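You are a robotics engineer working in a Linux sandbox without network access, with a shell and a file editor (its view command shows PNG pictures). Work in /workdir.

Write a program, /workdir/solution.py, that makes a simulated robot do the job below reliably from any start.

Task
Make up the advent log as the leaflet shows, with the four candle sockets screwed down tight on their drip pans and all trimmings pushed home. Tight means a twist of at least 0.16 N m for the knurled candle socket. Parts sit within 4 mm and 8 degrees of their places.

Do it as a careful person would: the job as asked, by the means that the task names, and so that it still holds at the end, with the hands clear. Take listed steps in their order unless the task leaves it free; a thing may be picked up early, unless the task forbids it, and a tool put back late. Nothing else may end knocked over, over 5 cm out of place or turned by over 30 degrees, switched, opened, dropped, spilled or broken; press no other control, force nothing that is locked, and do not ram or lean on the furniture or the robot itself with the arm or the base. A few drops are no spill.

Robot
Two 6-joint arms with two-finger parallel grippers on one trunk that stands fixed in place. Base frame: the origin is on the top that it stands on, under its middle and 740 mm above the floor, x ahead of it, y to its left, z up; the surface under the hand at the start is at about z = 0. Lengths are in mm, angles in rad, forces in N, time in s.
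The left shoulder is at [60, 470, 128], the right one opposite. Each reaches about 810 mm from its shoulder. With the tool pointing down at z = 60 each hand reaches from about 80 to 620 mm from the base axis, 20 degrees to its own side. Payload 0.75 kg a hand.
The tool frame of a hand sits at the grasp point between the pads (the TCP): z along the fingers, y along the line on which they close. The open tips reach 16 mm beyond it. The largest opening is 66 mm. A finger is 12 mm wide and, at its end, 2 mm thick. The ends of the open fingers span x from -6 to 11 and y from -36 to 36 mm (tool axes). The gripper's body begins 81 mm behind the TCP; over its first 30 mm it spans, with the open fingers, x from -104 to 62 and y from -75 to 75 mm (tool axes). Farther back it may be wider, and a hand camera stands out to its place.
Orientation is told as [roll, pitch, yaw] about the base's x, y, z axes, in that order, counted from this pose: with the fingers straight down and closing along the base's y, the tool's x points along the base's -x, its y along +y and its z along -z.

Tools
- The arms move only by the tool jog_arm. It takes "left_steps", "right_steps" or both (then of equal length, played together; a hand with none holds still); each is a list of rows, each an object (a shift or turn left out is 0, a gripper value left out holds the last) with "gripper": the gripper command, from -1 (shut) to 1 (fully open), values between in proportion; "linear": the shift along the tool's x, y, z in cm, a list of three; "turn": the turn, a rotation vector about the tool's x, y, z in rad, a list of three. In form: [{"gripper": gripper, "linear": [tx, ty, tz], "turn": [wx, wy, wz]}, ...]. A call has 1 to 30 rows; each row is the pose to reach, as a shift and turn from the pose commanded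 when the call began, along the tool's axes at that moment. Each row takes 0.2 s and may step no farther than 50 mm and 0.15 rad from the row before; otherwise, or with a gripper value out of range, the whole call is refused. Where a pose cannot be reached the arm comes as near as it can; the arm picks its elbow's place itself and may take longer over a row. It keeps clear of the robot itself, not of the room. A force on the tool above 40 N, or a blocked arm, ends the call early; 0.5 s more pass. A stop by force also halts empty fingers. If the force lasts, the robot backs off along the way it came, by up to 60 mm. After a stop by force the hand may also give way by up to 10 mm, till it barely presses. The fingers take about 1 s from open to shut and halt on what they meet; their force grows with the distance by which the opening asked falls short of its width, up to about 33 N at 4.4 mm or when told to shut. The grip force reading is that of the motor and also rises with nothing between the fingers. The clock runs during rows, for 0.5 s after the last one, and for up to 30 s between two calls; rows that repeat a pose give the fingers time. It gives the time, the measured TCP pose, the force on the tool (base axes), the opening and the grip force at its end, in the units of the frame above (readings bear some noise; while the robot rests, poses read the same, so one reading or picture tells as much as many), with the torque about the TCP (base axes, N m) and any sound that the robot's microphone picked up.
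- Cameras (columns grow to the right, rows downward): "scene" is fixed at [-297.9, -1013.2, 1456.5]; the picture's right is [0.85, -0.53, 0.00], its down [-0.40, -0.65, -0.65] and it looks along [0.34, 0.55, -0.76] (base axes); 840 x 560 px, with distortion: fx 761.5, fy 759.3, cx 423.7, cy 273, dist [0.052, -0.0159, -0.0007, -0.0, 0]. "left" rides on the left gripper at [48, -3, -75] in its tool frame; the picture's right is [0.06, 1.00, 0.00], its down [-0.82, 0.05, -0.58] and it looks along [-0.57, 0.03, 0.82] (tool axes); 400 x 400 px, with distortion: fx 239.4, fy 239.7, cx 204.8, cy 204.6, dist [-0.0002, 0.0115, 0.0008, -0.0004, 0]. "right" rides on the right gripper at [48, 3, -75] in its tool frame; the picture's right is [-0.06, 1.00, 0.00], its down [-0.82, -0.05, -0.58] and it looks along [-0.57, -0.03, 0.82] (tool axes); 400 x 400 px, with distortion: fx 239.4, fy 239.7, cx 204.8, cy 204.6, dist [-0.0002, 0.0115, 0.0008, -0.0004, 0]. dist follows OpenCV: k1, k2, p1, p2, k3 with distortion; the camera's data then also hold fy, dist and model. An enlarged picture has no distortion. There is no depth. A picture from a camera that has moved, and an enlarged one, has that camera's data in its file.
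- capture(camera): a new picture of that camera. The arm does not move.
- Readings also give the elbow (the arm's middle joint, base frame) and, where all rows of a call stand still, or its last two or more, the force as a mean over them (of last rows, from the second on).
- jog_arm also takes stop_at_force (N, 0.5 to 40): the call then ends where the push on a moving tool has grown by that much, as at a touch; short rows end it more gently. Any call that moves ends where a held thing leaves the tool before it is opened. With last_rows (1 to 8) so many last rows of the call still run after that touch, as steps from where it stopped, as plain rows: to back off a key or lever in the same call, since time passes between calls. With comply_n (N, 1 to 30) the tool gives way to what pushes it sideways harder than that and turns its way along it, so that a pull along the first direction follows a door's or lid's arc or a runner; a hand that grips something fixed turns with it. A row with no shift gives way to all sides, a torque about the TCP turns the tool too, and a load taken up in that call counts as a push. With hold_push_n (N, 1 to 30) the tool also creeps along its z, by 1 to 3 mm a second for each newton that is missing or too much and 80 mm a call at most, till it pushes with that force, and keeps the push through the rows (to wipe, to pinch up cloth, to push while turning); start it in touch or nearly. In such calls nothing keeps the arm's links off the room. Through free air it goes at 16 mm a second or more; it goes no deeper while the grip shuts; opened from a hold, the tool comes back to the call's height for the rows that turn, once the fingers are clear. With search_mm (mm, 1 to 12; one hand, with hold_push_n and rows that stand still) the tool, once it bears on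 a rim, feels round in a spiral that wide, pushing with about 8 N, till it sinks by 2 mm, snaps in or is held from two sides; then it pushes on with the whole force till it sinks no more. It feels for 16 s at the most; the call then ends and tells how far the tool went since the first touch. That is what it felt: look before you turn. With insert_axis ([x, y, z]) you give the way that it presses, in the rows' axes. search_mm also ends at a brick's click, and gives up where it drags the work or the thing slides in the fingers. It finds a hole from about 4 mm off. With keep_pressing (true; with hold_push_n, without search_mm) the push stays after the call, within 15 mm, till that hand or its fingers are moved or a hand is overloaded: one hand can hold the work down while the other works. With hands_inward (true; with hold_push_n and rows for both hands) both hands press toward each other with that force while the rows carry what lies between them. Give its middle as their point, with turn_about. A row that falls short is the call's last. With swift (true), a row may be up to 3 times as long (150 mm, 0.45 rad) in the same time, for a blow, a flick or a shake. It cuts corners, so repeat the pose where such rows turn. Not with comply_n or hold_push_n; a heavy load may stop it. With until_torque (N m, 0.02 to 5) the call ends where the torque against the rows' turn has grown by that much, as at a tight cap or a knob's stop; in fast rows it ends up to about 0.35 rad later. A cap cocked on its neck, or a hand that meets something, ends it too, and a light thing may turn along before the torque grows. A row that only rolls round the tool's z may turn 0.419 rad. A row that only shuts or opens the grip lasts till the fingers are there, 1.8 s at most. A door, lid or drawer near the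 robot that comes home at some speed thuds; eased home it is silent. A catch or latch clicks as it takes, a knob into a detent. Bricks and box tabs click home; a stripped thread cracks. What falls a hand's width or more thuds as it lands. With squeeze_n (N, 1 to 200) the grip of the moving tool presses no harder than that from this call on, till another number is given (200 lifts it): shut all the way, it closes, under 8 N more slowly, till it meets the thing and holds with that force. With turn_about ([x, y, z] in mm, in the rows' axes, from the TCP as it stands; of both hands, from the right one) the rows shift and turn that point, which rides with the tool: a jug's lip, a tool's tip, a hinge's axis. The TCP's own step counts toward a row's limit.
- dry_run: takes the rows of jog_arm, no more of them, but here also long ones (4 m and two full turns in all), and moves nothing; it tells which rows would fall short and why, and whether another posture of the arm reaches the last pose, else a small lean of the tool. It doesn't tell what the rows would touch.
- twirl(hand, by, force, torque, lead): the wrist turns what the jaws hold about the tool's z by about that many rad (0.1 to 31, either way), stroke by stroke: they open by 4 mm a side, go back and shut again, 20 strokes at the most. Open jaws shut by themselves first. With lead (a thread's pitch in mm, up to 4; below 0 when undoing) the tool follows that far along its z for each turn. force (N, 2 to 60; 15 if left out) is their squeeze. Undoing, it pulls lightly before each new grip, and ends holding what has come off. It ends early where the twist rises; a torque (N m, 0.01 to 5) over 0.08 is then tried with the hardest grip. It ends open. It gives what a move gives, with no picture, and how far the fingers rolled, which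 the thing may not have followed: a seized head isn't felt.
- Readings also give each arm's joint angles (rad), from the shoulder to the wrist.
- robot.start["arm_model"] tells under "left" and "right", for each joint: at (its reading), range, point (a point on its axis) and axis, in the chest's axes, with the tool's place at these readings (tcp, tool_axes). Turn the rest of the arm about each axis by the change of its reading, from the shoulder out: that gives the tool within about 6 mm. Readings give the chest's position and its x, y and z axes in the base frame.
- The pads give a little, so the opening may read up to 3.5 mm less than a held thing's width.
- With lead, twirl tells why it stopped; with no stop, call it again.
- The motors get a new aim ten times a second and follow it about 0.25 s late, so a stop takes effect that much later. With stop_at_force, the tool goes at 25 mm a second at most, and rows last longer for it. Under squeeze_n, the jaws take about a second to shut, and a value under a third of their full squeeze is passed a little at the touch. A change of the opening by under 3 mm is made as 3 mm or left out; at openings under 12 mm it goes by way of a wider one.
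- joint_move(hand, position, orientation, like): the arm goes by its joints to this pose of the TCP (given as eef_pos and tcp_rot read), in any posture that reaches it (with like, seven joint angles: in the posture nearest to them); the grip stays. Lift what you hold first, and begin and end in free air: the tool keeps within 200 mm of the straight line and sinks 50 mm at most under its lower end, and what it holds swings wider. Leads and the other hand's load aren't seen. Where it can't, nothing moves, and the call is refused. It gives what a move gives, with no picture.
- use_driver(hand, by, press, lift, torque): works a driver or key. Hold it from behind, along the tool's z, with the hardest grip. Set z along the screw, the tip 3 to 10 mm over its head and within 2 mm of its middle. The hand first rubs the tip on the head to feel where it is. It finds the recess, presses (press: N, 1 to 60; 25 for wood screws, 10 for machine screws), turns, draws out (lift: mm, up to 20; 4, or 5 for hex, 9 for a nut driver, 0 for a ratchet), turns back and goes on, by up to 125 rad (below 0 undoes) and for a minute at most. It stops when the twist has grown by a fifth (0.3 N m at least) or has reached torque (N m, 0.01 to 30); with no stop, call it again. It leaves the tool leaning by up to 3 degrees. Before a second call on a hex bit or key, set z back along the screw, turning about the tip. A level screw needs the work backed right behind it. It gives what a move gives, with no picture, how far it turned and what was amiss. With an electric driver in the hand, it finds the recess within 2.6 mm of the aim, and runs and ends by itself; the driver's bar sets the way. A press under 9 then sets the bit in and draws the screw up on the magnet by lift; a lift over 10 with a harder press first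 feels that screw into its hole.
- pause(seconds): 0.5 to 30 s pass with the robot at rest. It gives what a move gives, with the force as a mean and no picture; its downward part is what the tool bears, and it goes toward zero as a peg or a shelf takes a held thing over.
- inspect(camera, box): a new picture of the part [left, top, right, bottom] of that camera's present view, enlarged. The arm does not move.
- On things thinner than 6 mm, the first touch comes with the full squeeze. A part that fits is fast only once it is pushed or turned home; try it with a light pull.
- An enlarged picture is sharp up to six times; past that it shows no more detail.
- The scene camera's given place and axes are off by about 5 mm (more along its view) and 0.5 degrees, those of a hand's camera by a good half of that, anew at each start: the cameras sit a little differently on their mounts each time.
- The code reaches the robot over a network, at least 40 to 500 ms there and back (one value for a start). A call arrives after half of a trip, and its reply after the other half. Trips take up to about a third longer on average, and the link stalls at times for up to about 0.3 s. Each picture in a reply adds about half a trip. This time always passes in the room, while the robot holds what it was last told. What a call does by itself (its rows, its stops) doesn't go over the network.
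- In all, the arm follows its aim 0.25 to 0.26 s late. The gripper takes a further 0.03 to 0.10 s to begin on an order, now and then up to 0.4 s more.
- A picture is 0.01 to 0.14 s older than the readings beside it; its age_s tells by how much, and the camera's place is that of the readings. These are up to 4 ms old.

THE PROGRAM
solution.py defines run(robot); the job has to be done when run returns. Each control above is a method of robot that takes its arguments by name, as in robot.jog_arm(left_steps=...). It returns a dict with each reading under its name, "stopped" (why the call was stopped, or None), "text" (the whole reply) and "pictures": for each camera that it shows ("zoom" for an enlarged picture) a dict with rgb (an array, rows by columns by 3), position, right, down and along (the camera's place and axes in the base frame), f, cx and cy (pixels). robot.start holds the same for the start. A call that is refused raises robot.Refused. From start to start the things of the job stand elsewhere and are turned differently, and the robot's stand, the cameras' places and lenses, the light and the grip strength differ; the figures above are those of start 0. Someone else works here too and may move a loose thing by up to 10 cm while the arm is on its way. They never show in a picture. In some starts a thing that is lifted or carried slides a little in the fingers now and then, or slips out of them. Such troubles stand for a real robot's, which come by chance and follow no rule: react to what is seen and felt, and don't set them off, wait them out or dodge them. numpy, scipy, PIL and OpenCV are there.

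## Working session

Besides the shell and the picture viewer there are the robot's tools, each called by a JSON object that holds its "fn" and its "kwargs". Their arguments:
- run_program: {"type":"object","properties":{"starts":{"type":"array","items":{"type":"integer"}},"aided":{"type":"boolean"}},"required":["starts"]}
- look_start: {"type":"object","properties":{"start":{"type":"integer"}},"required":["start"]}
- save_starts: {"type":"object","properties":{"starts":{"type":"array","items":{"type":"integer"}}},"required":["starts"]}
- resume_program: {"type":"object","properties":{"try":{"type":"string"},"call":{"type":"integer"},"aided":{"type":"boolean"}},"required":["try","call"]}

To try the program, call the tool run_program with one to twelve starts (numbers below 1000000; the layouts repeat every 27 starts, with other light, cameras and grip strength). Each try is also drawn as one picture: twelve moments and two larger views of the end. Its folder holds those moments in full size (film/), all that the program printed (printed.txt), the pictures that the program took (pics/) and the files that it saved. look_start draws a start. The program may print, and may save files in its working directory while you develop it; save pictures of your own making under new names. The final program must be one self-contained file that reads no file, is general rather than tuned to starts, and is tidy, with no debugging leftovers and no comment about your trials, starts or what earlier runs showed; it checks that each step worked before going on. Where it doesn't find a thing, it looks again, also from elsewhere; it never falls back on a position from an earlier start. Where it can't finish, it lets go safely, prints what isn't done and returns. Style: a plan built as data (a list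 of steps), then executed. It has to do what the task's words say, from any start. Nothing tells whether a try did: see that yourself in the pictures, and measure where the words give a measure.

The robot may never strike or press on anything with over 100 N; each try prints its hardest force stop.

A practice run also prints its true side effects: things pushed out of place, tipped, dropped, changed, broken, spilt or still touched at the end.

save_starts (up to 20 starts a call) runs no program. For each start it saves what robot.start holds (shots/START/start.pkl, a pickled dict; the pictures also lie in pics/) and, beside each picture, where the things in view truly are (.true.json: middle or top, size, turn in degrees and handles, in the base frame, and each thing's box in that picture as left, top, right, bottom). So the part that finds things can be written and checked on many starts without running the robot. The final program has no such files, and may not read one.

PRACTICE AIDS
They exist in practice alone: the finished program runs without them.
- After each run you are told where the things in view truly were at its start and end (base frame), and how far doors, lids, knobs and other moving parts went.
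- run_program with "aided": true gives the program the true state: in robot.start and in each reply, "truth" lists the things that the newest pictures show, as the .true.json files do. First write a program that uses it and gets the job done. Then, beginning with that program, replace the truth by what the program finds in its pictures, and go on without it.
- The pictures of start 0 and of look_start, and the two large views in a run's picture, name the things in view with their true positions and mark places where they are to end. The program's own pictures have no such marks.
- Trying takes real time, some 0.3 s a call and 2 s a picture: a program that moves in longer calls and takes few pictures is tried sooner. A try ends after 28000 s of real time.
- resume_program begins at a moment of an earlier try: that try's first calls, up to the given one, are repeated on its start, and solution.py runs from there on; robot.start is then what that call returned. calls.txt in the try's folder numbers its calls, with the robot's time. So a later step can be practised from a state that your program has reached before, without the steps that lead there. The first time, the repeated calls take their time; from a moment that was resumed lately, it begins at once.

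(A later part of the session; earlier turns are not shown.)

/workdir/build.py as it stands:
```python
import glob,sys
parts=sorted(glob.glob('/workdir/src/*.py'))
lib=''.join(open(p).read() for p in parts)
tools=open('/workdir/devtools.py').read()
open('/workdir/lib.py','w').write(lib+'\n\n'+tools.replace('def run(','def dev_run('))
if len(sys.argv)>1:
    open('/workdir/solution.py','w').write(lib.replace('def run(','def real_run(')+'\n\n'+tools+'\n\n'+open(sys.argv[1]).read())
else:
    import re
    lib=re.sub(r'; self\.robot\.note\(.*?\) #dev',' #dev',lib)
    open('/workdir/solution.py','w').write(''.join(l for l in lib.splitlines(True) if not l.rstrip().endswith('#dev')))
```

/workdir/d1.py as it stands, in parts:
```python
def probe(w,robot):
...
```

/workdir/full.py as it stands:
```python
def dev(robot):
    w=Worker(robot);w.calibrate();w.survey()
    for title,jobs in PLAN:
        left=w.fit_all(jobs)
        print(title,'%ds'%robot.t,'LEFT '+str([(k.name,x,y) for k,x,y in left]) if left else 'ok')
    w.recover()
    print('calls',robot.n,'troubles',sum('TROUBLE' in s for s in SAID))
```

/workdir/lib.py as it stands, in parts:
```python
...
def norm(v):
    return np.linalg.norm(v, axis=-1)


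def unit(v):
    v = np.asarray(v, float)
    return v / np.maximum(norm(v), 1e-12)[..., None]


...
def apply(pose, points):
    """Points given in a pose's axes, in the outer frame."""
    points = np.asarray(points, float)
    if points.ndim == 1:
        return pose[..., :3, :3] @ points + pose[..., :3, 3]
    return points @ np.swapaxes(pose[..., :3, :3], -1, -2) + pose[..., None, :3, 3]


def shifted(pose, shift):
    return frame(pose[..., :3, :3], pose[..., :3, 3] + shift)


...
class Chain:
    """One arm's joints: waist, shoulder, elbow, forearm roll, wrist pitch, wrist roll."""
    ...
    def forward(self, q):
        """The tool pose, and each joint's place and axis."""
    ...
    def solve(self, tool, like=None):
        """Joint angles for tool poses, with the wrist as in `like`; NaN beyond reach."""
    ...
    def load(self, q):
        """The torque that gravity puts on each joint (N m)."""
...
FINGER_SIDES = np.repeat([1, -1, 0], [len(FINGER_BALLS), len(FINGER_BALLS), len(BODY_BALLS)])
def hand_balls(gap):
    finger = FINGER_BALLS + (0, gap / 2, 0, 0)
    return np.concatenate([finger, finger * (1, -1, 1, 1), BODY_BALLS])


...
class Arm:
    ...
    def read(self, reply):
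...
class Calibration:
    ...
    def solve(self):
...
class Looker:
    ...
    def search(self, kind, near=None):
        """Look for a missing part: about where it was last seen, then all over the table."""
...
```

```bash
cd /workdir && cat src/e2_fit.py src/e3_survey.py; cat > k5.py <<'E'
import pickle,collections,re
P=pickle.load(open('runs/023_start1/probe.pkl','rb'))
print(len(P))
for g,T,r in P[:4]: print(r[:700]);print('--')
E
python3 k5.py
```

```text
# ------------------------------------------------------------------- seeing

def ramp(values, low, high):
    return np.clip((values - low) / (high - low), 0, 1)


def blur(image, sigma):
    return cv2.GaussianBlur(image, (0, 0), max(sigma, 0.3))


def grey_of(views):
    """The colour cast of a camera, from the grey table top in its pictures."""
    logs = np.log(np.concatenate([view.rgb[:140:4, ::4].reshape(-1, 3) for view in views]) + 4.0)
    ratios = -np.diff(logs[(logs.min(1) > 4.2) & (logs.max(1) < 5.4)], axis=1)
    ratios = ratios[(ratios[:, 1] < np.percentile(ratios[:, 1], 15) + 0.12) & (ratios[:, 0] < 0.4)]
    return np.median(ratios, 0)


def tints(logs, view):
    """Red over green, and green over blue, without the camera's cast."""
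    return np.moveaxis(-np.diff(logs, axis=2) - view.arm.grey, 2, 0).astype("f")


def roughness(grey, scale):
    """Texture that runs both ways, so that plain edges do not count."""
    down, across = np.gradient(blur(grey, 0.45 * scale) * max(scale, 1))
    xx, yy, xy = (blur(product, max(2.2 * scale, 1.6)) for product in (across ** 2, down ** 2, across * down))
    return np.sqrt(np.maximum((xx + yy) / 2 - np.hypot((xx - yy) / 2, xy), 0)) / np.clip(scale / 1.3, 0.55, 1)


def materials(view, distance):
    """For each pixel: its tones, and how much it looks like each material (0 to 255)."""
    if view.maps is None:
        scale = float(view.f / distance)
        rgb = blur(view.rgb.astype("f"), max(0.6, 0.15 * scale))
        logs, soft = np.log(rgb + 6), np.log(blur(rgb, 0.8 * scale) + 6)
        (warm, yellow), (soft_warm, soft_yellow) = tints(logs, view), tints(soft, view)
        gleam = cv2.morphologyEx(logs[..., 1], cv2.MORPH_TOPHAT, disc(3 * scale + 2))
        brass = np.maximum.reduce([ramp(yellow, 0.48, 0.72), ramp(rgb[..., 1], 236, 248),
                                   ramp(yellow - 1.5 * warm, 0.2, 0.35) * ramp(rgb[..., 0], 170, 220),
                                   ramp(gleam, 0.1, 0.25) * ramp(rgb[..., 1], 140, 180)])
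        red = ramp(warm - yellow, 0.1, 0.28) * ramp(warm, 0.15, 0.3)
        green = ramp(-soft_warm, 0.03, 0.16)
        scales = (ramp(roughness(logs[..., 1], scale), 0.04, 0.085) * (1 - ramp(soft_yellow, 0.2, 0.36))
                  * (1 - blur(red, 0.8 * scale)) * (1 - green) * (1 - ramp(soft[..., 1], 4.9, 5.2)))
        scales = cv2.erode(blur(ramp(scales, 0.1, 0.7).astype("f"), 0.8 * scale), disc(14 * scale))
        scales = cv2.dilate(scales, disc(11.5 * scale))
        wood = ramp(yellow, 0.1, 0.2) * ramp(warm, 0.04, 0.11) * (1 - ramp(yellow, 0.7, 0.9)) * (1 - red)
        paper = (1 - ramp(yellow, 0.12, 0.25)) * ramp(logs[..., 1], 4.6, 5.0)
        tones = np.dstack([logs.mean(2), 2.5 * warm, 2.5 * yellow])
        view.maps = tones, (255 * np.array([brass, red, green, scales, wood, wood, paper, wood]) + 0.5).astype("u1")
    return view.maps


def circle_points(kind, pose, view, spacing):
    """Points on those edges of a dish that show: places, normals in the picture, materials."""
    eye, found = apply(inverse(pose), view.pose[:3, 3]), []
    for height, radius, half, material in kind.circles:
        points = rings([(height, radius)], int(2 * np.pi * radius / spacing) + 12)
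        facing = np.sum(points[:, :2] * (eye - points)[:, :2], 1)
        shows = half * facing >= 0
        if material == CREASE and height < kind.height and half != NEAR:
            rim = points + (eye - points) * (kind.height - height) / max(eye[2] - height, 1.0)
            shows &= norm(rim[:, :2]) < norm(kind.corners[:, :2]).max() - 2
        pixels = view.project(apply(pose, points))
        normals = unit((np.roll(pixels, -1, 0) - np.roll(pixels, 1, 0))[:, ::-1] * (-1, 1))
        found.append((apply(pose, points[shows]), normals[shows], np.full(shows.sum(), material)))
    return [np.concatenate(column) for column in zip(*found)]


def silhouette_points(kind, pose, view, spacing):
    """Points on the outlines of a part's pieces that its other pieces leave free."""
    eye = apply(inverse(pose), view.pose[:3, 3])
    step = spacing * view.f / norm(eye - kind.middle)
    hulls, found = [], []
    for piece in kind.pieces:
        places = apply(pose, piece)
        pixels = view.project(places)
        order = cv2.convexHull(pixels.astype("f"), returnPoints=False)[:, 0]
        order = np.r_[order, order[0]]
        edges = np.diff(pixels[order], axis=0)
        run = np.r_[0, np.cumsum(norm(edges))]
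        count = int(np.clip(run[-1] / step, 3, 400))
        at = (np.arange(count) + 0.5) * run[-1] / count
        edge = np.searchsorted(run, at) - 1
        share = ((at - run[edge]) / (run[edge + 1] - run[edge]))[:, None]
        normals = unit(edges[:, ::-1] * (1, -1))
        hulls.append((normals, np.sum(normals * pixels[order[:-1]], 1)))
        found.append((places[order[edge]] * (1 - share) + places[order[edge + 1]] * share, normals[edge]))
    owner = np.repeat(np.arange(len(found)), [len(places) for places, _ in found])
    places, normals = (np.concatenate(column) for column in zip(*found))
    pixels, material = view.project(places), np.array(kind.materials)[owner]
    seen = np.ones(len(places), bool)
    for j, (sides, offsets) in enumerate(hulls):
        inside = ((pixels + normals * 0.5 * step / spacing) @ sides.T < offsets).all(1) & (owner != j)
        low, high = kind.pieces[j][:, 2].min(), kind.pieces[j][:, 2].max()
        nearer = np.where(owner < j, eye[2] > low, eye[2] < high)
        seen &= ~(inside & (nearer | (material == kind.materials[j])))
    return places[seen], normals[seen], material[seen]


def outline(kind, pose, view, solids, spacing):
    """Points on the visible edges of a part: places, pixels, outward normals, materials."""
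    places, normals, material = (circle_points if kind.circles else silhouette_points)(kind, pose, view, spacing)
    pixels = view.project(places)
    seen = np.all((pixels > 2) & (pixels < len(view.rgb) - 3), 1)
    if seen.any():
        seen[seen] = ~hidden(places[seen], view.pose[:3, 3], solids, -0.5)
    return places[seen], pixels[seen], normals[seen], material[seen]


def edge_evidence(view, distance, pixels, normals, material, reach):
    """For each outline point: how far out along its normal the best edge lies (mm), and how good it is."""
    tones, layers = materials(view, distance)
    scale, step = view.f / distance, reach / 8
    narrow, middling, wide = (int(np.clip(round(max(mm, px / scale) / step), least, 24))
                              for mm, px, least in ((0.7, 1.3, 2), (1.5, 2.5, 3), (3.0, 3.5, 4)))
    offsets = (np.arange(-8 - wide, 8 + wide) + 0.5) * step
    lines = (pixels[:, None] + normals[:, None] * offsets[:, None] * scale).astype("f")
    samples = np.zeros(lines.shape[:2] + (4,), "f")
    samples[..., 1:] = cv2.remap(tones, lines, None, cv2.INTER_LINEAR, borderMode=cv2.BORDER_REPLICATE)
    for m in np.unique(material):
        samples[material == m, :, 0] = cv2.remap(layers[m], lines[material == m], None, cv2.INTER_LINEAR) / 255
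    total = np.cumsum(np.concatenate([0 * samples[:, :1], samples], 1), 1)

    def mean(width):
        return (total[:, wide + width:wide + width + 17] - total[:, wide:wide + 17]) / width

    inner, outer = ramp(mean(-wide)[..., 0], 0.15, 0.7), mean(middling)[..., 0]
    contrast = norm((mean(narrow) - mean(-narrow))[..., 1:])
    contrast = np.where((material == SCALES)[:, None], 0.6, contrast / (contrast + 0.3))
    plain = np.isin(material, (WOOD, PAPER))[:, None]
    evidence = inner * np.where(plain, 0.2 * (1 - outer) + 0.8 * contrast, (1 - 0.7 * outer) * (0.4 + 0.7 * contrast))
    evidence = np.where((material == CREASE)[:, None], contrast - 0.3, evidence - np.where(plain, 0.18, 0.25))
    best = (evidence[:, 1:-1] - 0.1 * (np.arange(-7, 8) / 8) ** 2).argmax(1) + 1
    before, peak, after = (evidence[np.arange(len(best)), best + k] for k in (-1, 0, 1))
    fine = np.clip(0.5 * (after - before) / np.maximum(2 * peak - before - after, 1e-3), -1, 1)
    return (best - 8 + fine) * step, peak


def in_the_way(view, point, solids):
    solids = list(solids) + finger_solids(view.tool, view.gap)
    return [solid for solid in solids if solid.hides(point[None], view.pose[:3, 3], 50.0)[0]]


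def fit(part, scenes, reaches, freedom=(8, 8, 8, 0.4, 0.4, 0.4), spacing=2.0, play=0.7, axes=np.eye(3)):
    """Fit a part's outline to pictures; `scenes` pairs each with the solids that may hide the part.

    `freedom` is how far the part may shift along and turn about `axes`, `play` how far each picture may be off (mm).
    """
    kind, count = part.kind, 6 + 2 * len(scenes)
    centred = frame(position=kind.middle)
    pose, slips = part.pose @ centred, np.zeros((len(scenes), 2))
    anchor, both = pose, np.kron(np.eye(2), axes)
    stiffness = np.diag(1 / np.square(np.r_[freedom, np.repeat(play * np.ones(len(scenes)), 2)]))
    stiffness[:6, :6] = both @ stiffness[:6, :6] @ both.T
    for reach in reaches:
        table = [np.zeros((0, count + 4))]
        for k, (view, solids) in enumerate(scenes):
            places, pixels, normals, material = outline(kind, pose @ inverse(centred), view, solids, spacing)
            if len(places) < 3:
                continue
            local = (places - view.pose[:3, 3]) @ view.pose[:3, :3]
            depth = local[:, 2].mean()
            miss, good = edge_evidence(view, depth, pixels + slips[k] * view.f / depth, normals, material, reach)
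            push = np.c_[normals, -np.sum(normals * local[:, :2], 1) / local[:, 2]] @ view.pose[:3, :3].T
            ragged = (material == kind.colour) & (kind in (TREE, CONE, FLOWER))
            table.append(np.c_[push, np.cross(places - pose[:3, 3], push), np.kron(np.eye(len(scenes))[k], normals),
                               miss, good, np.where(ragged, 8.0, 1.0), 0.2 * (material == WOOD)])
        table = np.concatenate(table)
        rows, (miss, good, rough, doubt) = table[:, :count], table[:, count:].T
        drift = np.r_[pose[:3, 3] - anchor[:3, 3], turn_vector(pose[:3, :3] @ anchor[:3, :3].T), slips.ravel()]
        change = np.zeros(count)
        for tight in (1.0, 0.5, 0.25):
            spread = (tight * reach) ** 2 + 0.1 * rough
            weight = np.maximum(good, 0) * spacing / (spread + (miss - rows @ change) ** 2) / 3
            change = np.linalg.solve((rows.T * weight) @ rows + stiffness, (rows.T * weight) @ miss - stiffness @ drift)
        pose, slips = nudged(pose, change), slips + change[6:].reshape(-1, 2)
    agreement = np.where(good > 0, good / (1 + (miss - rows @ change) ** 2 / rough), good).sum() - doubt.sum()
    return Part(kind, pose @ inverse(centred), agreement * spacing / len(scenes), agreement / (len(good) + 5))


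# ------------------------------------------------------------------ finding

UPRIGHT = (6, 6, 6, 1e-3, 1e-3, 0.4)
LEVELS = np.array([10.0, 25, 40, 55, 70])


def unhidden(view):
    """Which pixels the fingers leave free."""
    free = np.ones(view.rgb.shape[:2], "u1")
    for finger in finger_solids(view.tool, view.gap):
        corners = np.clip(view.project(finger.corners), -2e4, 2e4)
        cv2.fillConvexPoly(free, cv2.convexHull(corners.astype("i")), 0)
    return cv2.erode(free, disc(7)).astype("f")


def colour_votes(views, grid):
    """For each point of a grid: how much it looks like brass, red, green and scales in the pictures."""
    total, weights = np.zeros(grid.shape[:-1] + (4,), "f"), np.full(grid.shape[:-1], 0.3, "f")
    for view in views:
        layers, free = np.dstack(materials(view, view.pose[2, 3])[1][:4]), unhidden(view)
        for level, points in enumerate(grid):
            pixels = view.project(points).astype("f")
            weight = cv2.remap(free, pixels, None, cv2.INTER_NEAREST) * unit(view.pose[:3, 3] - points)[..., 2] ** 3
            total[level] += cv2.remap(layers, pixels, None, cv2.INTER_LINEAR) * weight[..., None] / 255
            weights[level] += weight
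    return total / weights[..., None]


def scenes_of(point, views, solids, most=5):
    """The pictures that show a point best, each with the solids that may hide things near it."""
    ranked = []
    for view in views:
        pixel, line = view.project(point), view.pose[:3, 3] - point
        if np.all((pixel > 15) & (pixel < len(view.rgb) - 15)):
            near = in_the_way(view, point, solids)
            if not hidden(point[None], view.pose[:3, 3], [solid for solid in near if solid.distance(point) > 0])[0]:
                ranked.append((norm(line) / view.f / (0.5 + unit(line)[2]), view, near))
    return [entry[1:] for entry in sorted(ranked, key=lambda entry: entry[0])[:most]]


def upright(part):
    rotation = turn_onto(part.axis, Z) @ part.pose[:3, :3]
    return Part(part.kind, frame(rotation, part.middle - part.kind.middle), part.score, part.quality)


def refine(part, scenes, reaches=(4, 3, 2, 1.5), spacing=1.5):
    """Fit closely; what is nearly upright is taken to stand straight."""
    part = fit(part, scenes, reaches, spacing=spacing)
    if part.tilt < (0.4 if part.kind is CONE else 0.12):
        part = fit(upright(part), scenes, reaches[-2:], UPRIGHT, spacing)
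    return part


def credit(part, solids):
    """The score of a fit, less for floating in the air or sinking into what bears it."""
    corners = apply(part.pose, part.kind.corners)
    gap = clearance(corners[None], 0.0, solids)[0]
    if part.tilt < 0.3 and part.kind not in (PAN, SOCKET):
        gap = max(gap, min(gap + 18, part.foot[2], 0))
    return part.score - abs(part.score) * min(0.5, 0.06 * max(abs(gap) - 3, 0)) + 3.0 * (part.tilt < 0.3)


def recognise(kind, point, scenes, solids):
    """The best fit of a kind near a point, out of all the ways in which it may rest."""
    tries = []
    for tilt in kind.rests:
        count = 10 if tilt % 180 else 8 if kind is STAR else 1
        for yaw in np.arange(count) * (2 if tilt else 1) * np.pi / count:
            rotation = turn(Z * yaw) @ turn(X * rad(tilt))
            tries.append(Part(kind, frame(rotation, point - rotation @ kind.middle)))
    for reaches, keep in (((10, 7), 8), ((6, 4), 3), ((4, 3), 1)):
        tries = [fit(part, scenes[:3 if keep > 3 else None], reaches, (8, 8, 8, 0.1, 0.1, 0.3), 3.0) for part in tries]
        tries = sorted(tries, key=lambda part: -credit(part, solids))[:keep]
    return refine(tries[0], scenes, (3, 2.5, 2), 2.0)


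def find_parts(kinds, views, solids, known, centre, reach):
    """Whatever looks like one of these kinds, within `reach` of `centre` and apart from the known parts."""
    xs, ys = (np.arange(c - r, c + r, 4.0) for c, r in zip(centre, reach))
    grid = np.stack(np.meshgrid(xs, ys, LEVELS, indexing="ij"), -1).transpose(2, 0, 1, 3)
    votes = colour_votes(views, grid)
    for solid in solids + [solid for part in known for solid in part.solids]:
        near = np.all((grid > solid.low - 6) & (grid < solid.high + 6), -1)
        near[near] = solid.distance(grid[near]) < 3
        votes[near] = 0
    found = []
    for kind in kinds:
        soft = np.array([blur(level[..., kind.colour], kind.size / 8) for level in votes])
        best = soft.max(0)
        peaks = np.argwhere((best == ndimage.maximum_filter(best, 7)) & (best > 0.2))
        for i, j in sorted(peaks, key=lambda peak: -best[tuple(peak)])[:14]:
            point = grid[soft[:, i, j].argmax(), i, j]
            scenes = scenes_of(point, views, solids)
            if len(scenes) > 1:
                part = recognise(kind, point, scenes, solids)
                free = min(solid.distance(part.middle) for solid in solids) > -8
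                if free and part.quality > 0.1 and norm((part.middle - point)[:2]) < 30:
                    share = credit(part, solids) / part.score
                    found.append(Part(kind, part.pose, part.score * share, part.quality * min(share, 1)))
    return found


def sift(found, known, refuted):
    """Add to the known parts the best account of each other thing, up to the stock of each kind.

    `refuted` lists parts that a closer look has not borne out.
    """
    def trust(part):
        return 0.4 ** sum(other.kind is part.kind and norm(other.middle - part.middle) < 25 for other in refuted)

    apart, chosen = [], list(known)
    for part in sorted(found, key=lambda part: -part.score * trust(part)):
        if not any(overlap(part, other) for other in apart + known):
            apart.append(part)
    for part in sorted(apart, key=lambda part: -part.quality * trust(part)):
        if sum(other.kind is part.kind for other in chosen) < STOCK[part.kind]:
            chosen.append(part)
    return chosen


def overlap(part, other):
    return min(min(solid.distance(a.middle) for solid in b.solids) for a, b in ((part, other), (other, part))) < 4


def find_fixture(kind, x, y, views):
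    """Where a board or the leaflet stands, not far from (x, y)."""
    part = Part(kind, flat(x, y, 0))
    scenes = [(view, finger_solids(view.tool, view.gap)) for view in views
              if apply(inverse(view.pose) @ part.pose, kind.corners)[:, 2].min() > 30]
    tries = [fit(Part(kind, flat(x + dx, y + dy, 0)), scenes, (40, 30, 20, 12, 8, 5, 3, 3),
                 (50, 50, 0.01, 1e-4, 1e-4, 0.15), 8.0, 1.0) for dx, dy in ((0, 0), (-40, 40), (40, 40), (40, -40), (-40, -40))]
    return max(tries, key=lambda part: part.score)
250
right hand would fall short: row 1, 2, 3, 4, 5, 6, 7, 8, 9, 10, 11, 12, 13, 14, 15, 16, 17, 18, 19, 20, 21, 22, 23, 24, 25, 26, 27, 28, 29 (row 1: joint 6 at its end (1 is at the shoulder); short by 116.0 mm and 0.838 rad; no clear posture reaches the last pose from here)
--
right hand would fall short: row 22, 23, 24, 25, 26, 27, 28, 29 (row 22: the arm would meet the robot's body; short by 7.0 mm and 0.0 rad; no clear posture reaches the last pose from here)
--
right hand would fall short: row 1, 2, 3, 4, 5, 6, 7, 8, 9, 10, 11, 12, 13, 14, 15, 16, 17, 18, 19, 20, 21, 22, 23, 24, 25, 26, 27, 28, 29 (row 1: joint 6 at its end (1 is at the shoulder); short by 82.0 mm and 0.628 rad; another posture of the arm reaches the last pose)
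--
right hand would fall short: row 23, 24, 25, 26, 27, 28, 29 (row 23: the arm would meet the robot's body; short by 9.0 mm and 0.0 rad; no clear posture reaches the last pose from here)
--
```

```bash
cd /workdir && python3 build.py full.py && cat > k5.py <<'E'
import pickle,collections,re
from lib import *
P=pickle.load(open('runs/023_start1/probe.pkl','rb'))
start,S=pickle.load(open('runs/023_start1/snaps.pkl','rb'))
ch=Chain('right',start)
print(ch.shoulder)
C=collections.Counter()
rows=[]
for g,T,r in P:
    m=re.search(r'\(row (\d+): ([^;]*); short by ([\d.]+)',r)
    if not m: C['ok']+=1; continue
    C[m.group(2)[:30]]+=1
    if 'body' in m.group(2) and int(m.group(1))>1:
        n=int(m.group(1))-1;s=float(m.group(3))
        d=unit(T[n-1][:3,3]-T[n][:3,3])
        rows.append((shifted(T[n],d*s),s))
print(C,len(rows))
out=[]
for T,s in rows:
    q=ch.solve(T,np.zeros(6));tool,places,axes=ch.forward(q)
    B=hand_balls(40);p=apply(tool,B[:,:3]);rr=norm((p-ch.shoulder)[:,:2])-B[:,3]
    i=rr.argmin()
    # per-part
    f=FINGER_SIDES!=0
    out.append((rr[f].min(),rr[~f].min(),*B[i,:3],p[i,2],norm((places[4]-ch.shoulder)[:2]),places[4][2],norm((T[:3,3]-ch.shoulder)[:2]),T[2,3],*np.degrees(q),s))
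out=np.array(out)
np.set_printoptions(precision=0,suppress=True,linewidth=200)
print(out[np.argsort(out[:,:2].min(1))][::2])
E
python3 k5.py
```

```text
[  60. -470.  128.]
Counter({"the arm would meet the robot's": 191, 'ok': 30, 'joint 6 at its end (1 is at th': 29}) 191
[[  84.    3.  -18. ...   56.  124.    9.]
 [  42.   11.  -20. ...   98. -151.   10.]
 [  46.   20.    2. ...   83. -101.    4.]
 ...
 [ 135.  119.   52. ...   53.  -90.    6.]
 [ 122.  120.   52. ...   73.  -91.    8.]
 [ 130.  123.    2. ...   45.   -7.   10.]]
```

```bash
cd /workdir && sed -i 's/linewidth=200/linewidth=200,threshold=100000/' k5.py && python3 k5.py
```

```text
[  60. -470.  128.]
Counter({"the arm would meet the robot's": 191, 'ok': 30, 'joint 6 at its end (1 is at th': 29}) 191
[[  84.    3.  -18.    0. -203.  275.   33.  270.  166.  126.  134.  -72.  163.  -32.   56.  124.    9.]
 [  42.   11.  -20.   63.  -88.  205.  114.  296.  104.  138.  -51.  -46.  152.   29.   98. -151.   10.]
 [  46.   20.    2.   63.  -88.  195.   99.  299.   98.  108.   29.  -50.  153.   16.   83. -101.    4.]
 [  55.   25.    2.   63.  -88.  187.   97.  289.  122.  118.   34.  -51.  155.   30.   85. -120.    7.]
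 [  73.   31.  -99.  -16. -106.  161.  133.  258.  123.   85.    4.  -36.  155.   27.   77.  114.    8.]
 [  38.   35.    2.  -63.  -88.  166.   89.  288.  105.  118.  -68.  -53.  156.   29.   92.    6.    4.]
 [  71.   37.    2.  -63.  -88.  176.   96.  296.  127.  100.   65.  -51.  154.    8.   69.   77.    5.]
 [  76.   38.   52.    0.  -85.  172.  135.  238.  127.  130.  -65.  -32.  158.   39.   98.  -58.    5.]
 [  79.   39.    0.    0. -203.  256.   63.  254.  140.   85.   50.  -59.  164.   34.   68.  -32.    4.]
 [  55.   40.    2.  -63.  -88.  201.  142.  261.  111.  111.  126.  -34.  154.  -29.   91.  103.    3.]
 [  71.   46.    0.    0. -203.  257.   70.  254.  145.  105.    3.  -56.  164.   42.   80.  -28.    9.]
 [  48.   49.   17.  -34.  -51.  151.  163.  236.  101.  134.  -71.  -24.  154.   30.  103.  -16.    7.]
 [ 132.   49.  -99.   16. -119.  126.  175.  177.  196.   55.   31.   -8.  156.   55.   67.  130.    4.]
 [  81.   52.   52.    0.  -85.  188.  109.  298.  120.  106.   61.  -47.  152.   16.   76.   -6.    5.]
 [  76.   56.  -99.  -16. -106.  168.  175.  239.  113.   92.   48.  -22.  151.   26.   86.  110.    5.]
 [ 139.   56.  -99.  -16. -119.  121.  116.  236.  221.  127.   41.  -37.  161.   66.   64.   89.    8.]
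 [  95.   57.   52.    0.  -85.  168.  115.  280.  130.   91.  111.  -44.  154.  -20.   71.   21.    8.]
 [  60.   68.   17.   34.  -51.  151.  151.  278.   98.  106.   79.  -34.  150.  -19.   88.  -14.    4.]
 [  65.   62.    2.  -63.  -88.  176.  105.  300.  124.  113.   68.  -49.  152.   21.   78.   21.    9.]
 [ 113.   62.    0.    0. -203.  228.   87.  225.  175.   90.   61.  -45.  166.  -53.   67.   65.    4.]
 [  90.   64.    2.   63.  -88.  184.  119.  225.  173.  133.   19.  -34.  162.   56.   89. -120.    9.]
 [ 117.   66.    0.    0. -203.  230.   91.  228.  201.   82.   33.  -44.  166.   54.   46.   60.    9.]
 [  75.   67.  -20.  -63.  -88.  213.  170.  297.  104.  109.  -11.  -32.  145.    3.   86.  128.   10.]
 [  96.   70.  -20.  -63.  -88.  156.  142.  271.  152.   73.   26.  -36.  152.   -7.   61.  126.    9.]
 [ 101.   70.    2.   63.  -88.  122.  124.  235.  165.   52.   58.  -34.  160.   29.   51. -114.    8.]
 [  90.   71.    0.    0. -203.  241.   96.  238.  150.   56.  -33.  -44.  163.   27.   53.  -65.    7.]
 [ 101.   73.   52.    0.  -85.  162.  129.  278.  136.   78.  -10.  -40.  153.    0.   65.   14.    7.]
 [  73.   99.    7.   22.   14.   94.  235.  233.  102.   91.   65.   -9.  141.    9.   92. -100.    8.]
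 [ 102.   74.   52.    0.  -85.  140.  120.  260.  143.   62.   17.  -40.  157.    1.   56.  -17.    7.]
 [  99.   75.    2.  -63.  -88.  170.  158.  278.  145.   85.  -32.  -32.  149.   14.   70.   61.    9.]
 [ 102.   75.  -99.  -16. -106.  195.  216.  232.  117.   90.   33.  -12.  145.   21.   89.  127.    9.]
 [  91.   76.  -20.   63.  -88.  140.  207.  184.  137.   80.  110.   -4.  150.  -34.   86.  -54.    8.]
 [  77.  114.    7.  -22.   14.  121.  246.  254.  105.  115.   84.  -10.  137.    5.   99.   61.    4.]
 [ 117.   78.   52.    0.  -85.  128.  137.  240.  150.   51.   32.  -32.  157.   23.   57.  -27.    7.]
 [ 107.   78.  -20.   63.  -88.  170.  175.  255.  152.   80.    6.  -25.  149.   26.   73. -126.    9.]
 [ 116.   79.    2.  -63.  -88.  107.  112.  222.  189.   61.   62.  -35.  163.  -48.   49.  141.    4.]
 [ 106.   79.    2.  -63.  -88.  140.  143.  258.  161.   60.   41.  -33.  154.    5.   54.   70.    4.]
 [ 104.   80.   52.    0.  -85.  133.  125.  252.  148.   54.   11.  -37.  157.   -3.   53.  -17.    5.]
 [ 106.   81.   52.    0.  -83.  155.  154.  265.  132.   67.   46.  -31.  151.   -3.   67.  -11.    3.]
 [  89.   81.   52.    0.  -85.  154.  107.  276.  144.   80.  110.  -46.  156.   -3.   59.   39.    8.]
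 [ 114.   85.    2.  -63.  -88.  115.  128.  239.  178.   46.   41.  -34.  159.    1.   41.   73.    7.]
 [ 116.   86.   52.    0.  -83.  105.  172.  205.  140.   29.   66.  -15.  155.  -26.   61.   46.    4.]
 [ 106.   87.  -20.  -63.  -88.  170.  186.  266.  144.   73.  104.  -24.  146.   -8.   71.  129.    8.]
 [ 101.   87.    2.   63.  -88.  158.  143.  273.  154.   73.  105.  -35.  152.   -0.   60.  -57.    4.]
 [  89.  132.    7.  -22.   14.  105.  262.  227.  115.   97.    3.   -3.  136.   -7.   96.   69.    7.]
 [ 142.   90.    0.    0. -203.  207.  115.  204.  212.   41.  -33.  -29.  165.   56.   30.  -87.    6.]
 [  91.   90.    2.  -63.  -88.  174.  134.  288.  139.   88.  101.  -40.  151.    1.   67.   41.    3.]
 [ 118.   91.  -20.  -63.  -88.  113.  163.  228.  174.   29.   44.  -23.  154.    0.   45.  114.   10.]
 [ 108.   92.    2.  -63.  -88.  125.  149.  236.  163.   38.    9.  -28.  156.   -9.   49.   72.    6.]
 [ 103.   92.    2.  -63.  -88.  191.  190.  272.  139.   88.  120.  -24.  145.  -15.   78.   82.   10.]
 [ 110.   93.  -99.  -16. -106.  189.  217.  229.  133.   50.    0.  -12.  145.   -7.   73.  148.    4.]
 [ 128.   93.    0.    0. -203.  198.  119.  195.  194.   13.  110.  -25.  165.  -35.   23.   73.    9.]
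 [ 102.   94.    2.   63.  -88.  143.  162.  253.  146.   54.   68.  -27.  152.   -5.   61.  -48.    3.]
 [ 108.   95.   52.    0.  -85.  147.  143.  252.  158.   62.   15.  -32.  155.   22.   59.    3.    8.]
 [ 116.   95.    2.  -63.  -88.  159.  198.  250.  147.   58.  121.  -19.  146.   -6.   68.   97.    4.]
 [  96.  104.   17.   34.  -51.  164.  200.  273.  119.  102.   32.  -22.  143.   14.   87.  -61.    4.]
 [ 153.   96.  -99.   16. -119.   99.  154.  218.  225.   43.   52.  -23.  157.  -43.   35.  -95.    5.]
 [ 129.   96.    0.    0. -203.  203.  122.  200.  191.   13.   49.  -26.  164.  -18.   23.   50.    6.]
 [ 107.   97.   52.    0.  -83.  137.  174.  237.  137.   44.    7.  -22.  152.   11.   63.   12.    8.]
 [ 135.   98.    0.    0. -203.  183.  123.  181.  212.   48.  -60.  -19.  166.   72.   50. -120.    6.]
 [ 108.   99.    2.  -63.  -88.  142.  220.  198.  139.   45.   97.   -5.  146.  -23.   74.  108.    3.]
 [ 124.  100.    2.   63.  -88.  104.  219.  150.  174.   55.   51.    6.  149.   44.   79. -150.   10.]
 [ 122.  101.    2.   63.  -88.  121.  199.  212.  159.   23.  -28.  -12.  149.   15.   57. -101.    9.]
 [ 102.  135.   -1.  -22.   14.  125.  270.  227.  118.  116.   78.   -2.  135.   13.  102.  118.   10.]
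 [ 162.  103.  -99.   16. -119.  102.  192.  206.  222.   24.   44.  -12.  151.  -37.   42. -106.    9.]
 [ 111.  104.  -99.   16. -106.  241.  248.  260.  131.   98.  -20.  -11.  136.    3.   90. -153.    9.]
 [ 133.  105.   52.    0.  -85.   64.  144.  160.  200.   40.   33.   -7.  163.   66.   60. -102.    8.]
 [ 112.  105.   52.    0.  -83.  163.  190.  256.  140.   68.   47.  -21.  147.   13.   72.   11.    4.]
 [ 181.  106.  -99.  -16. -119.   97.  205.  194.  248.   58.   26.   -7.  150.   59.   58.   91.    7.]
 [ 107.  117.    7.   22.   14.    5.  218.  188.  132.   14.    2.   -3.  147.  -12.   64.  -13.   10.]
 [ 117.  107.    2.  -63.  -88.  131.  164.  244.  167.   44.   42.  -26.  153.    1.   52.   52.   10.]
 [ 112.  107.    2.   63.  -88.  128.  153.  235.  161.   37.   -8.  -27.  155.    9.   50.  -54.    4.]
 [ 139.  108.    2.  -63.  -88.  101.  153.  180.  217.   53.   58.  -13.  160.  -66.   57.  148.    4.]
 [ 137.  108.   52.    0.  -83.   77.  211.  148.  165.   14.  111.    5.  150.  -40.   65.   58.    8.]
 [ 131.  109.    2.   63.  -88.  104.  215.  191.  165.   14.   53.   -4.  148.  -23.   59.  -54.    8.]
 [ 110.  112.   13.  -29.  -26.   96.  222.  219.  139.   82.  -31.   -9.  145.   27.   85.   -9.   10.]
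 [ 110.  136.    7.   22.   14.   21.  256.  156.  129.   15.   26.    9.  141.   13.   74.  -53.    7.]
 [ 121.  112.  -20.   63.  -88.  138.  227.  217.  152.   51.   24.   -8.  144.   20.   73. -151.    9.]
 [ 112.  137.   -1.   22.   14.   32.  269.  179.  138.   34.  -16.    6.  138.    8.   79. -140.    9.]
 [ 112.  128.   13.  -29.  -26.   93.  245.  182.  143.   77.   57.    2.  142.   29.   89.   -2.    7.]
 [ 115.  113.  -20.   63.  -88.  155.  238.  222.  142.   47.   -4.   -7.  141.   -4.   74. -101.    6.]
 [ 145.  113.  -20.   63.  -88.  102.  184.  214.  197.   18.  -27.  -15.  152.   17.   42. -116.    5.]
 [ 113.  159.   -1.   22.   14.   80.  301.  187.  139.   71.   -5.    9.  130.   -1.   95.  -99.    3.]
 [ 114.  145.   -1.  -22.   14.   79.  281.  183.  129.   70.   26.    7.  135.   13.   93.  124.    7.]
 [ 119.  114.   52.    0.  -83.   95.  192.  204.  152.   23.  -11.  -11.  151.   22.   59.  -64.    9.]
 [ 115.  169.    7.   22.   14.   56.  305.  150.  142.   47.    2.   16.  131.  -10.   92.  -46.    6.]
 [ 116.  137.    7.  -22.   14.   46.  233.  227.  141.   50.  109.   -8.  142.    0.   74.   41.    5.]
 [ 131.  116.    2.   63.  -88.   97.  194.  208.  177.   13.   37.  -12.  151.  -16.   48.  -44.    6.]
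 [ 121.  117.   52.    0.  -85.  116.  165.  205.  176.   29.   62.  -17.  156.  -36.   52.    5.    5.]
 [ 117.  142.    7.  -22.   14.   61.  272.  201.  140.   74.   30.    3.  136.   16.   90.  -16.    4.]
 [ 117.  146.   -1.  -22.   14.   83.  287.  204.  134.   79.   29.    4.  133.    6.   94.  137.    5.]
 [ 122.  118.    2.  -63.  -88.  116.  200.  209.  157.   15.   -6.  -11.  149.   -8.   55.   62.    7.]
 [ 119.  175.    7.  -22.   14.   47.  309.  151.  145.   37.   35.   16.  130.    2.   89.   55.    9.]
 [ 135.  119.   52.    0.  -85.   67.  173.  178.  191.   22.    3.   -8.  157.   49.   53.  -90.    6.]
 [ 122.  120.   52.    0.  -83.   64.  222.  147.  158.   29.  -33.    7.  148.   37.   73.  -91.    8.]
 [ 130.  123.    2.  -63.  -88.   83.  149.  210.  195.   36.  -39.  -22.  159.   42.   45.   -7.   10.]]
```

```bash
cd /workdir && cat > k6.py <<'E'
exec(open('k5.py').read().split('out=[]')[0])
T=np.array([t for t,s in rows]);S0=ch.shoulder*(1,1,0)
def dist(p,z0,z1):
    p=p-S0;return np.hypot(norm(p[...,:2]),p[...,2]-np.clip(p[...,2],z0,z1))
B=hand_balls(40)
for z0,z1 in ((0,0),(0,40),(0,60),(0,80),(20,60),(40,40),(60,60),(0,100),(0,128)):
    d=(dist(apply(T,B[:,:3]),z0,z1)-B[:,3]).min(1);print(z0,z1,np.percentile(d,[0,10,50,90,100]).round(),d.std().round(1))
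rng=np.random.default_rng(0)
def model(v,T):
    b=v[2:].reshape(-1,4);return (dist(apply(T,b[:,:3]),v[0],v[1])-b[:,3]-100)
best=None
for k in range(25):
    b=np.array([[0,0,-5,30],[0,0,-50,40],[0,0,-100,50],[0,0,-150,50],[0,0,-200,50],[45,0,-80,20],[0,40,-85,20],[0,-40,-85,20]],float)+rng.normal(0,8,(8,4))
    v0=np.r_[rng.uniform(0,30),rng.uniform(40,90),b.ravel()]
    r=least_squares(lambda v:np.r_[model(v,T).min(1),0.02*(v-v0)],v0,loss='soft_l1',f_scale=2)
    if best is None or r.cost<best.cost: best=r
v=best.x;print(v[:2],v[2:].reshape(-1,4),np.bincount(model(v,T).argmin(1)),np.percentile(model(v,T).min(1),[0,5,25,50,75,95,100]))
E
python3 k6.py; sed -n 1,25p sv.py
```

```text
[  60. -470.  128.]
Counter({"the arm would meet the robot's": 191, 'ok': 30, 'joint 6 at its end (1 is at th': 29}) 191
0 0 [107. 121. 135. 144. 165.] 9.1
0 40 [ 86. 103. 116. 125. 132.] 8.8
0 60 [ 72.  90. 111. 120. 125.] 11.2
0 80 [ 61.  80. 106. 117. 123.] 14.5
20 60 [ 72.  90. 111. 120. 125.] 11.2
40 40 [ 86. 103. 116. 125. 132.] 8.7
60 60 [ 72.  90. 111. 120. 125.] 11.3
0 100 [ 53.  70. 100. 117. 123.] 17.7
0 128 [ 35.  57.  94. 116. 123.] 21.7
[25.9 21.9] [[   0.8  -17.8    6.5   33.3]
 [   2.7   28.3  -27.5   46.3]
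 [ -93.3   -1.3 -110.5   51.2]
 [  -5.9   -1.9 -144.1   45.9]
 [  16.6    6.8 -199.    67.2]
 [  71.6    7.   -95.3   18.9]
 [  -2.9   49.3  -88.1   53.9]
 [   6.   -33.4  -67.4   56.9]] [66 51 12  0  0 12  8 42] [-20.5 -12.8  -5.2   0.4   3.5  11.1  18.8]
"offline survey: sv.py run..."
from replay import *
import lib,os,json
from multiprocessing import Pool
def small(path):
    "cached light version of a recording (survey only)"
    f=path+'/survey.pkl'
    if not os.path.exists(f):
        start,log=pickle.load(open(path+'/rec.pkl','rb'))
        last=max(i for i,e in enumerate(log) if e[3]=='survey')
        os.makedirs(path+'/s',exist_ok=True);pickle.dump((start,log[:last+1]),open(path+'/s/rec.pkl','wb'));open(f,'w')
    return path+'/s'
def setup(path):
    start,log,arms,views,c=calibrated(small(path))
    views=[v for v in views if v.tag in('cal','survey')]
    greys(arms,views)
    w=World(c.log);y=c.log[1,3]
    f=path+'/fix.pkl'
    if not os.path.exists(f): pickle.dump([find_fixture(kind,x,y+side,views).pose for kind,x,side in ((LEFT_BOARD,364,345),(RIGHT_BOARD,364,-323),(LEAFLET,528,0))],open(f,'wb'))
    w.fixtures={k:Part(k,p) for k,p in zip((LEFT_BOARD,RIGHT_BOARD,LEAFLET),pickle.load(open(f,'rb')))}
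    return start,arms,views,w
def truths(s):
    import glob
    T={}
    for f in glob.glob('shots/%d/**/*.true.json'%(s%27),recursive=True):
```

```bash
cd /workdir && cat > k6.py <<'E'
exec(open('k5.py').read().split('out=[]')[0])
import matplotlib;matplotlib.use('Agg');import matplotlib.pyplot as plt
T=np.array([t for t,s in rows]);S0=ch.shoulder*(1,1,0)
B=hand_balls(40)
P=apply(T,B[:,:3])-S0
fig,ax=plt.subplots(1,3,figsize=(18,6))
for a,(lo,hi) in zip(ax[:2],((0,70),(70,130))):
    m=(P[...,2]>lo)&(P[...,2]<hi);p=P[m];r=np.broadcast_to(B[:,3],m.shape)[m]
    e=p[:,:2]-unit(p[:,:2])*r[:,None];a.plot(*e.T,'.',ms=1);a.set_xlim(-100,200);a.set_ylim(-100,200);a.grid()
rr=norm(P[...,:2])-B[:,3];ax[2].plot(rr.ravel(),P[...,2].ravel(),'.',ms=1);ax[2].set_xlim(0,250);ax[2].set_ylim(0,300);ax[2].grid()
plt.tight_layout();plt.savefig('v/a.png',dpi=70)
E
python3 k6.py 2>&1 | tail -3
```

```text
    import matplotlib;matplotlib.use('Agg');import matplotlib.pyplot as plt
    ^^^^^^^^^^^^^^^^^
ModuleNotFoundError: No module named 'matplotlib'
```

```bash
cd /workdir && cat > k6.py <<'E'
exec(open('k5.py').read().split('out=[]')[0])
T=np.array([t for t,s in rows]);S0=ch.shoulder*(1,1,0)
B=hand_balls(40)
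P=apply(T,B[:,:3])-S0
ims=[]
def plot(x,y,x0,y0):
    im=np.full((600,600,3),255,'u1')
    for k in range(0,600,100): im[k]=im[:,k]=200
    u=np.round((x-x0)*2).astype(int);v=599-np.round((y-y0)*2).astype(int);m=(u>=0)&(u<600)&(v>=0)&(v<600);im[v[m],u[m]]=0;ims.append(im)
for lo,hi in ((0,70),(70,130)):
    m=(P[...,2]>lo)&(P[...,2]<hi);p=P[m];r=np.broadcast_to(B[:,3],m.shape)[m]
    e=p[:,:2]-unit(p[:,:2])*r[:,None];plot(*e.T,-100,-100)
rr=norm(P[...,:2])-B[:,3];plot(rr.ravel(),P[...,2].ravel(),0,0)
cv2.imwrite('v/a.png',np.hstack(ims))
E
python3 k6.py 2>&1 | tail -3
```

```text
[  60. -470.  128.]
Counter({"the arm would meet the robot's": 191, 'ok': 30, 'joint 6 at its end (1 is at th': 29}) 191
```

View /workdir/v/a.png

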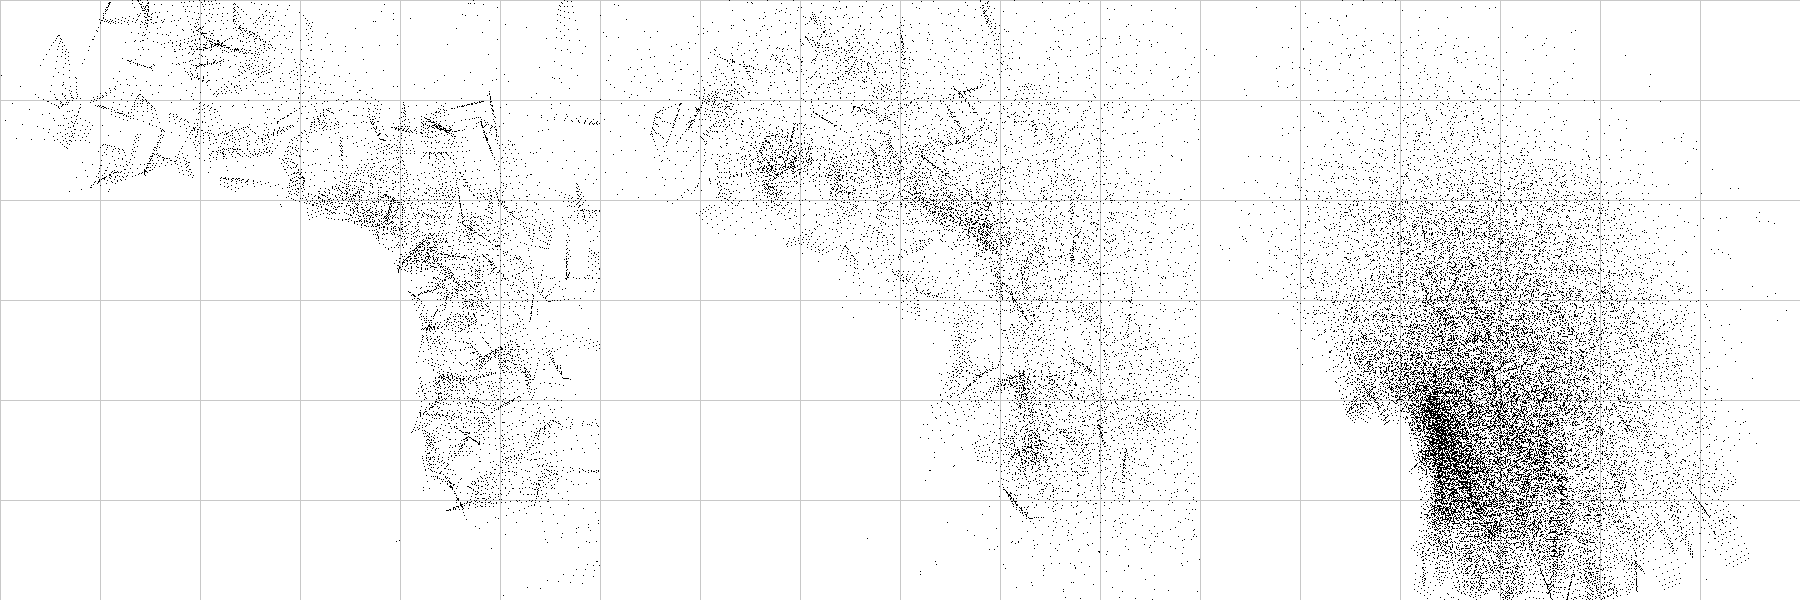

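```bash
cd /workdir && cat > k6.py <<'E'
exec(open('k5.py').read().split('out=[]')[0])
T=np.array([t for t,s in rows]);S0=ch.shoulder*(1,1,0)
B=hand_balls(40)
P=apply(T,B[:,:3])-S0
def d(v):
    a,b,c,h,R,H=v;p=np.abs(P)
    base=np.max([p[...,0]-a,p[...,1]-b,(p[...,0]+p[...,1])/2**.5-c,P[...,2]-h],0)
    col=np.hypot(norm(P[...,:2]),np.maximum(P[...,2]-H,0))-R
    return np.minimum(base,col)-B[:,3]
r=least_squares(lambda v:d(v).min(1),[110,105,120,87,70,100],loss='soft_l1',f_scale=2);print(r.x,np.percentile(r.fun,[0,5,25,50,75,95,100]))
i=d(r.x).argmin(1);f=FINGER_SIDES[i]!=0
print('fingers',np.sort(r.fun[f]).round());
for k in np.unique(i[~f]): print(B[k],np.sort(r.fun[i==k]).round())
E
python3 k6.py 2>&1 | tail -30; sed -n 25,60p sv.py
```

```text
[  60. -470.  128.]
Counter({"the arm would meet the robot's": 191, 'ok': 30, 'joint 6 at its end (1 is at th': 29}) 191
[110.2 110.2 113.7  85.6  47.8 130.8] [-15.4  -9.3  -2.9   0.3   2.3   6.4  29.6]
fingers [-11. -11. -10. -10.  -9.  -8.  -8.  -7.  -7.  -7.  -6.  -6.  -6.  -5.  -5.  -5.  -5.  -5.  -5.  -5.  -4.  -4.  -4.  -4.  -4.  -4.  -4.  -4.  -4.  -3.  -3.  -3.  -3.
  -3.  -2.  -2.  -2.  -2.  -2.  -2.  -2.  -2.  -2.  -1.  -1.  -1.  -1.  -1.  -1.  -1.  -1.  -1.  -1.  -1.  -1.  -0.  -0.  -0.  -0.  -0.  -0.   0.   0.   0.   0.   0.
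   0.   1.   1.   1.   1.   1.   1.   1.   1.   1.   1.   1.   1.   1.   1.   1.   1.   1.   1.   1.   1.   1.   1.   1.   1.   2.   2.   2.   2.   2.   2.   2.   2.
   2.   2.   2.   2.   2.   2.   2.   2.   3.   3.   3.   3.   3.   3.   3.   3.   3.   3.   3.   3.   3.   3.   3.   3.   4.   4.   4.   5.   5.   5.   5.   5.   5.
   5.   5.   6.   6.   7.   7.  11.  17.]
[-20.  -63.  -88.   13.2] [-7.  2.]
[-20.   45.  -88.   13.2] [-1.]
[-20.   63.  -88.   13.2] [-1.]
[  2.  -63.  -88.   13.2] [-10.  -2.  -1.   1.   3.   3.   6.   8.]
[  2.   45.  -88.   13.2] [3.]
[  2.   63.  -88.   13.2] [-1. -1. -1. -1.  2.  7.  7. 12. 14.]
[ -99.   -16.  -119.    17.6] [-6. -5.]
[ -99.   -16.  -106.    17.6] [-15.  -9.  -8.  -7.]
[ -99.     0.  -106.    17.6] [-9.]
[ -99.    16.  -119.    17.6] [1.]
[ -99.    16.  -106.    17.6] [-15. -11.   0.]
[ -82.5   16.  -106.    17.6] [-6.]
[ 52.   0. -85.  11.] [-15.  -7.  -5.  -2.  -2.   3.   6.]
[ 52.   0. -83.  11.] [-9. -5. -2. -1. -1.  0.  1.  2.  5. 30.]
    for f in glob.glob('shots/%d/**/*.true.json'%(s%27),recursive=True):
        for t in json.load(open(f)) if isinstance(json.load(open(f)),list) else json.load(open(f)).get('things',[]): T[tuple(t['centre'])]=t
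    return [(K,np.array(t['centre']),t) for t in T.values() for k,K in KN.items() if k in t['name'] and not(k=='candle' and 'socket' in t['name'])]
def one(path):
    start,arms,views,w=setup(path);s=int(path.split('start')[1]);T=truths(s)
    parts=sift(find_parts(STOCK,views,w.fixed(),[],(400,w.log[1,3]),(350,540)),[],[])
    out=[]
    for K,c,t in T:
        near=[p for p in parts if p.kind is K and norm((p.middle-c)[:2])<40]
        if not near: out.append('MISS %s %s t%s'%(K.name,c,t.get('tilt')))
    for p in parts:
        if not any(p.kind is K and norm((p.middle-c)[:2])<40 for K,c,t in T): out.append('extra '+brief(p))
    return path+' n=%d/%d '%(len(parts),len(T))+'; '.join(out)
if __name__=='__main__':
    for r in Pool(min(8,len(sys.argv)-1)).imap(one,['runs/'+a for a in sys.argv[1:]]): print(r,flush=True)
```

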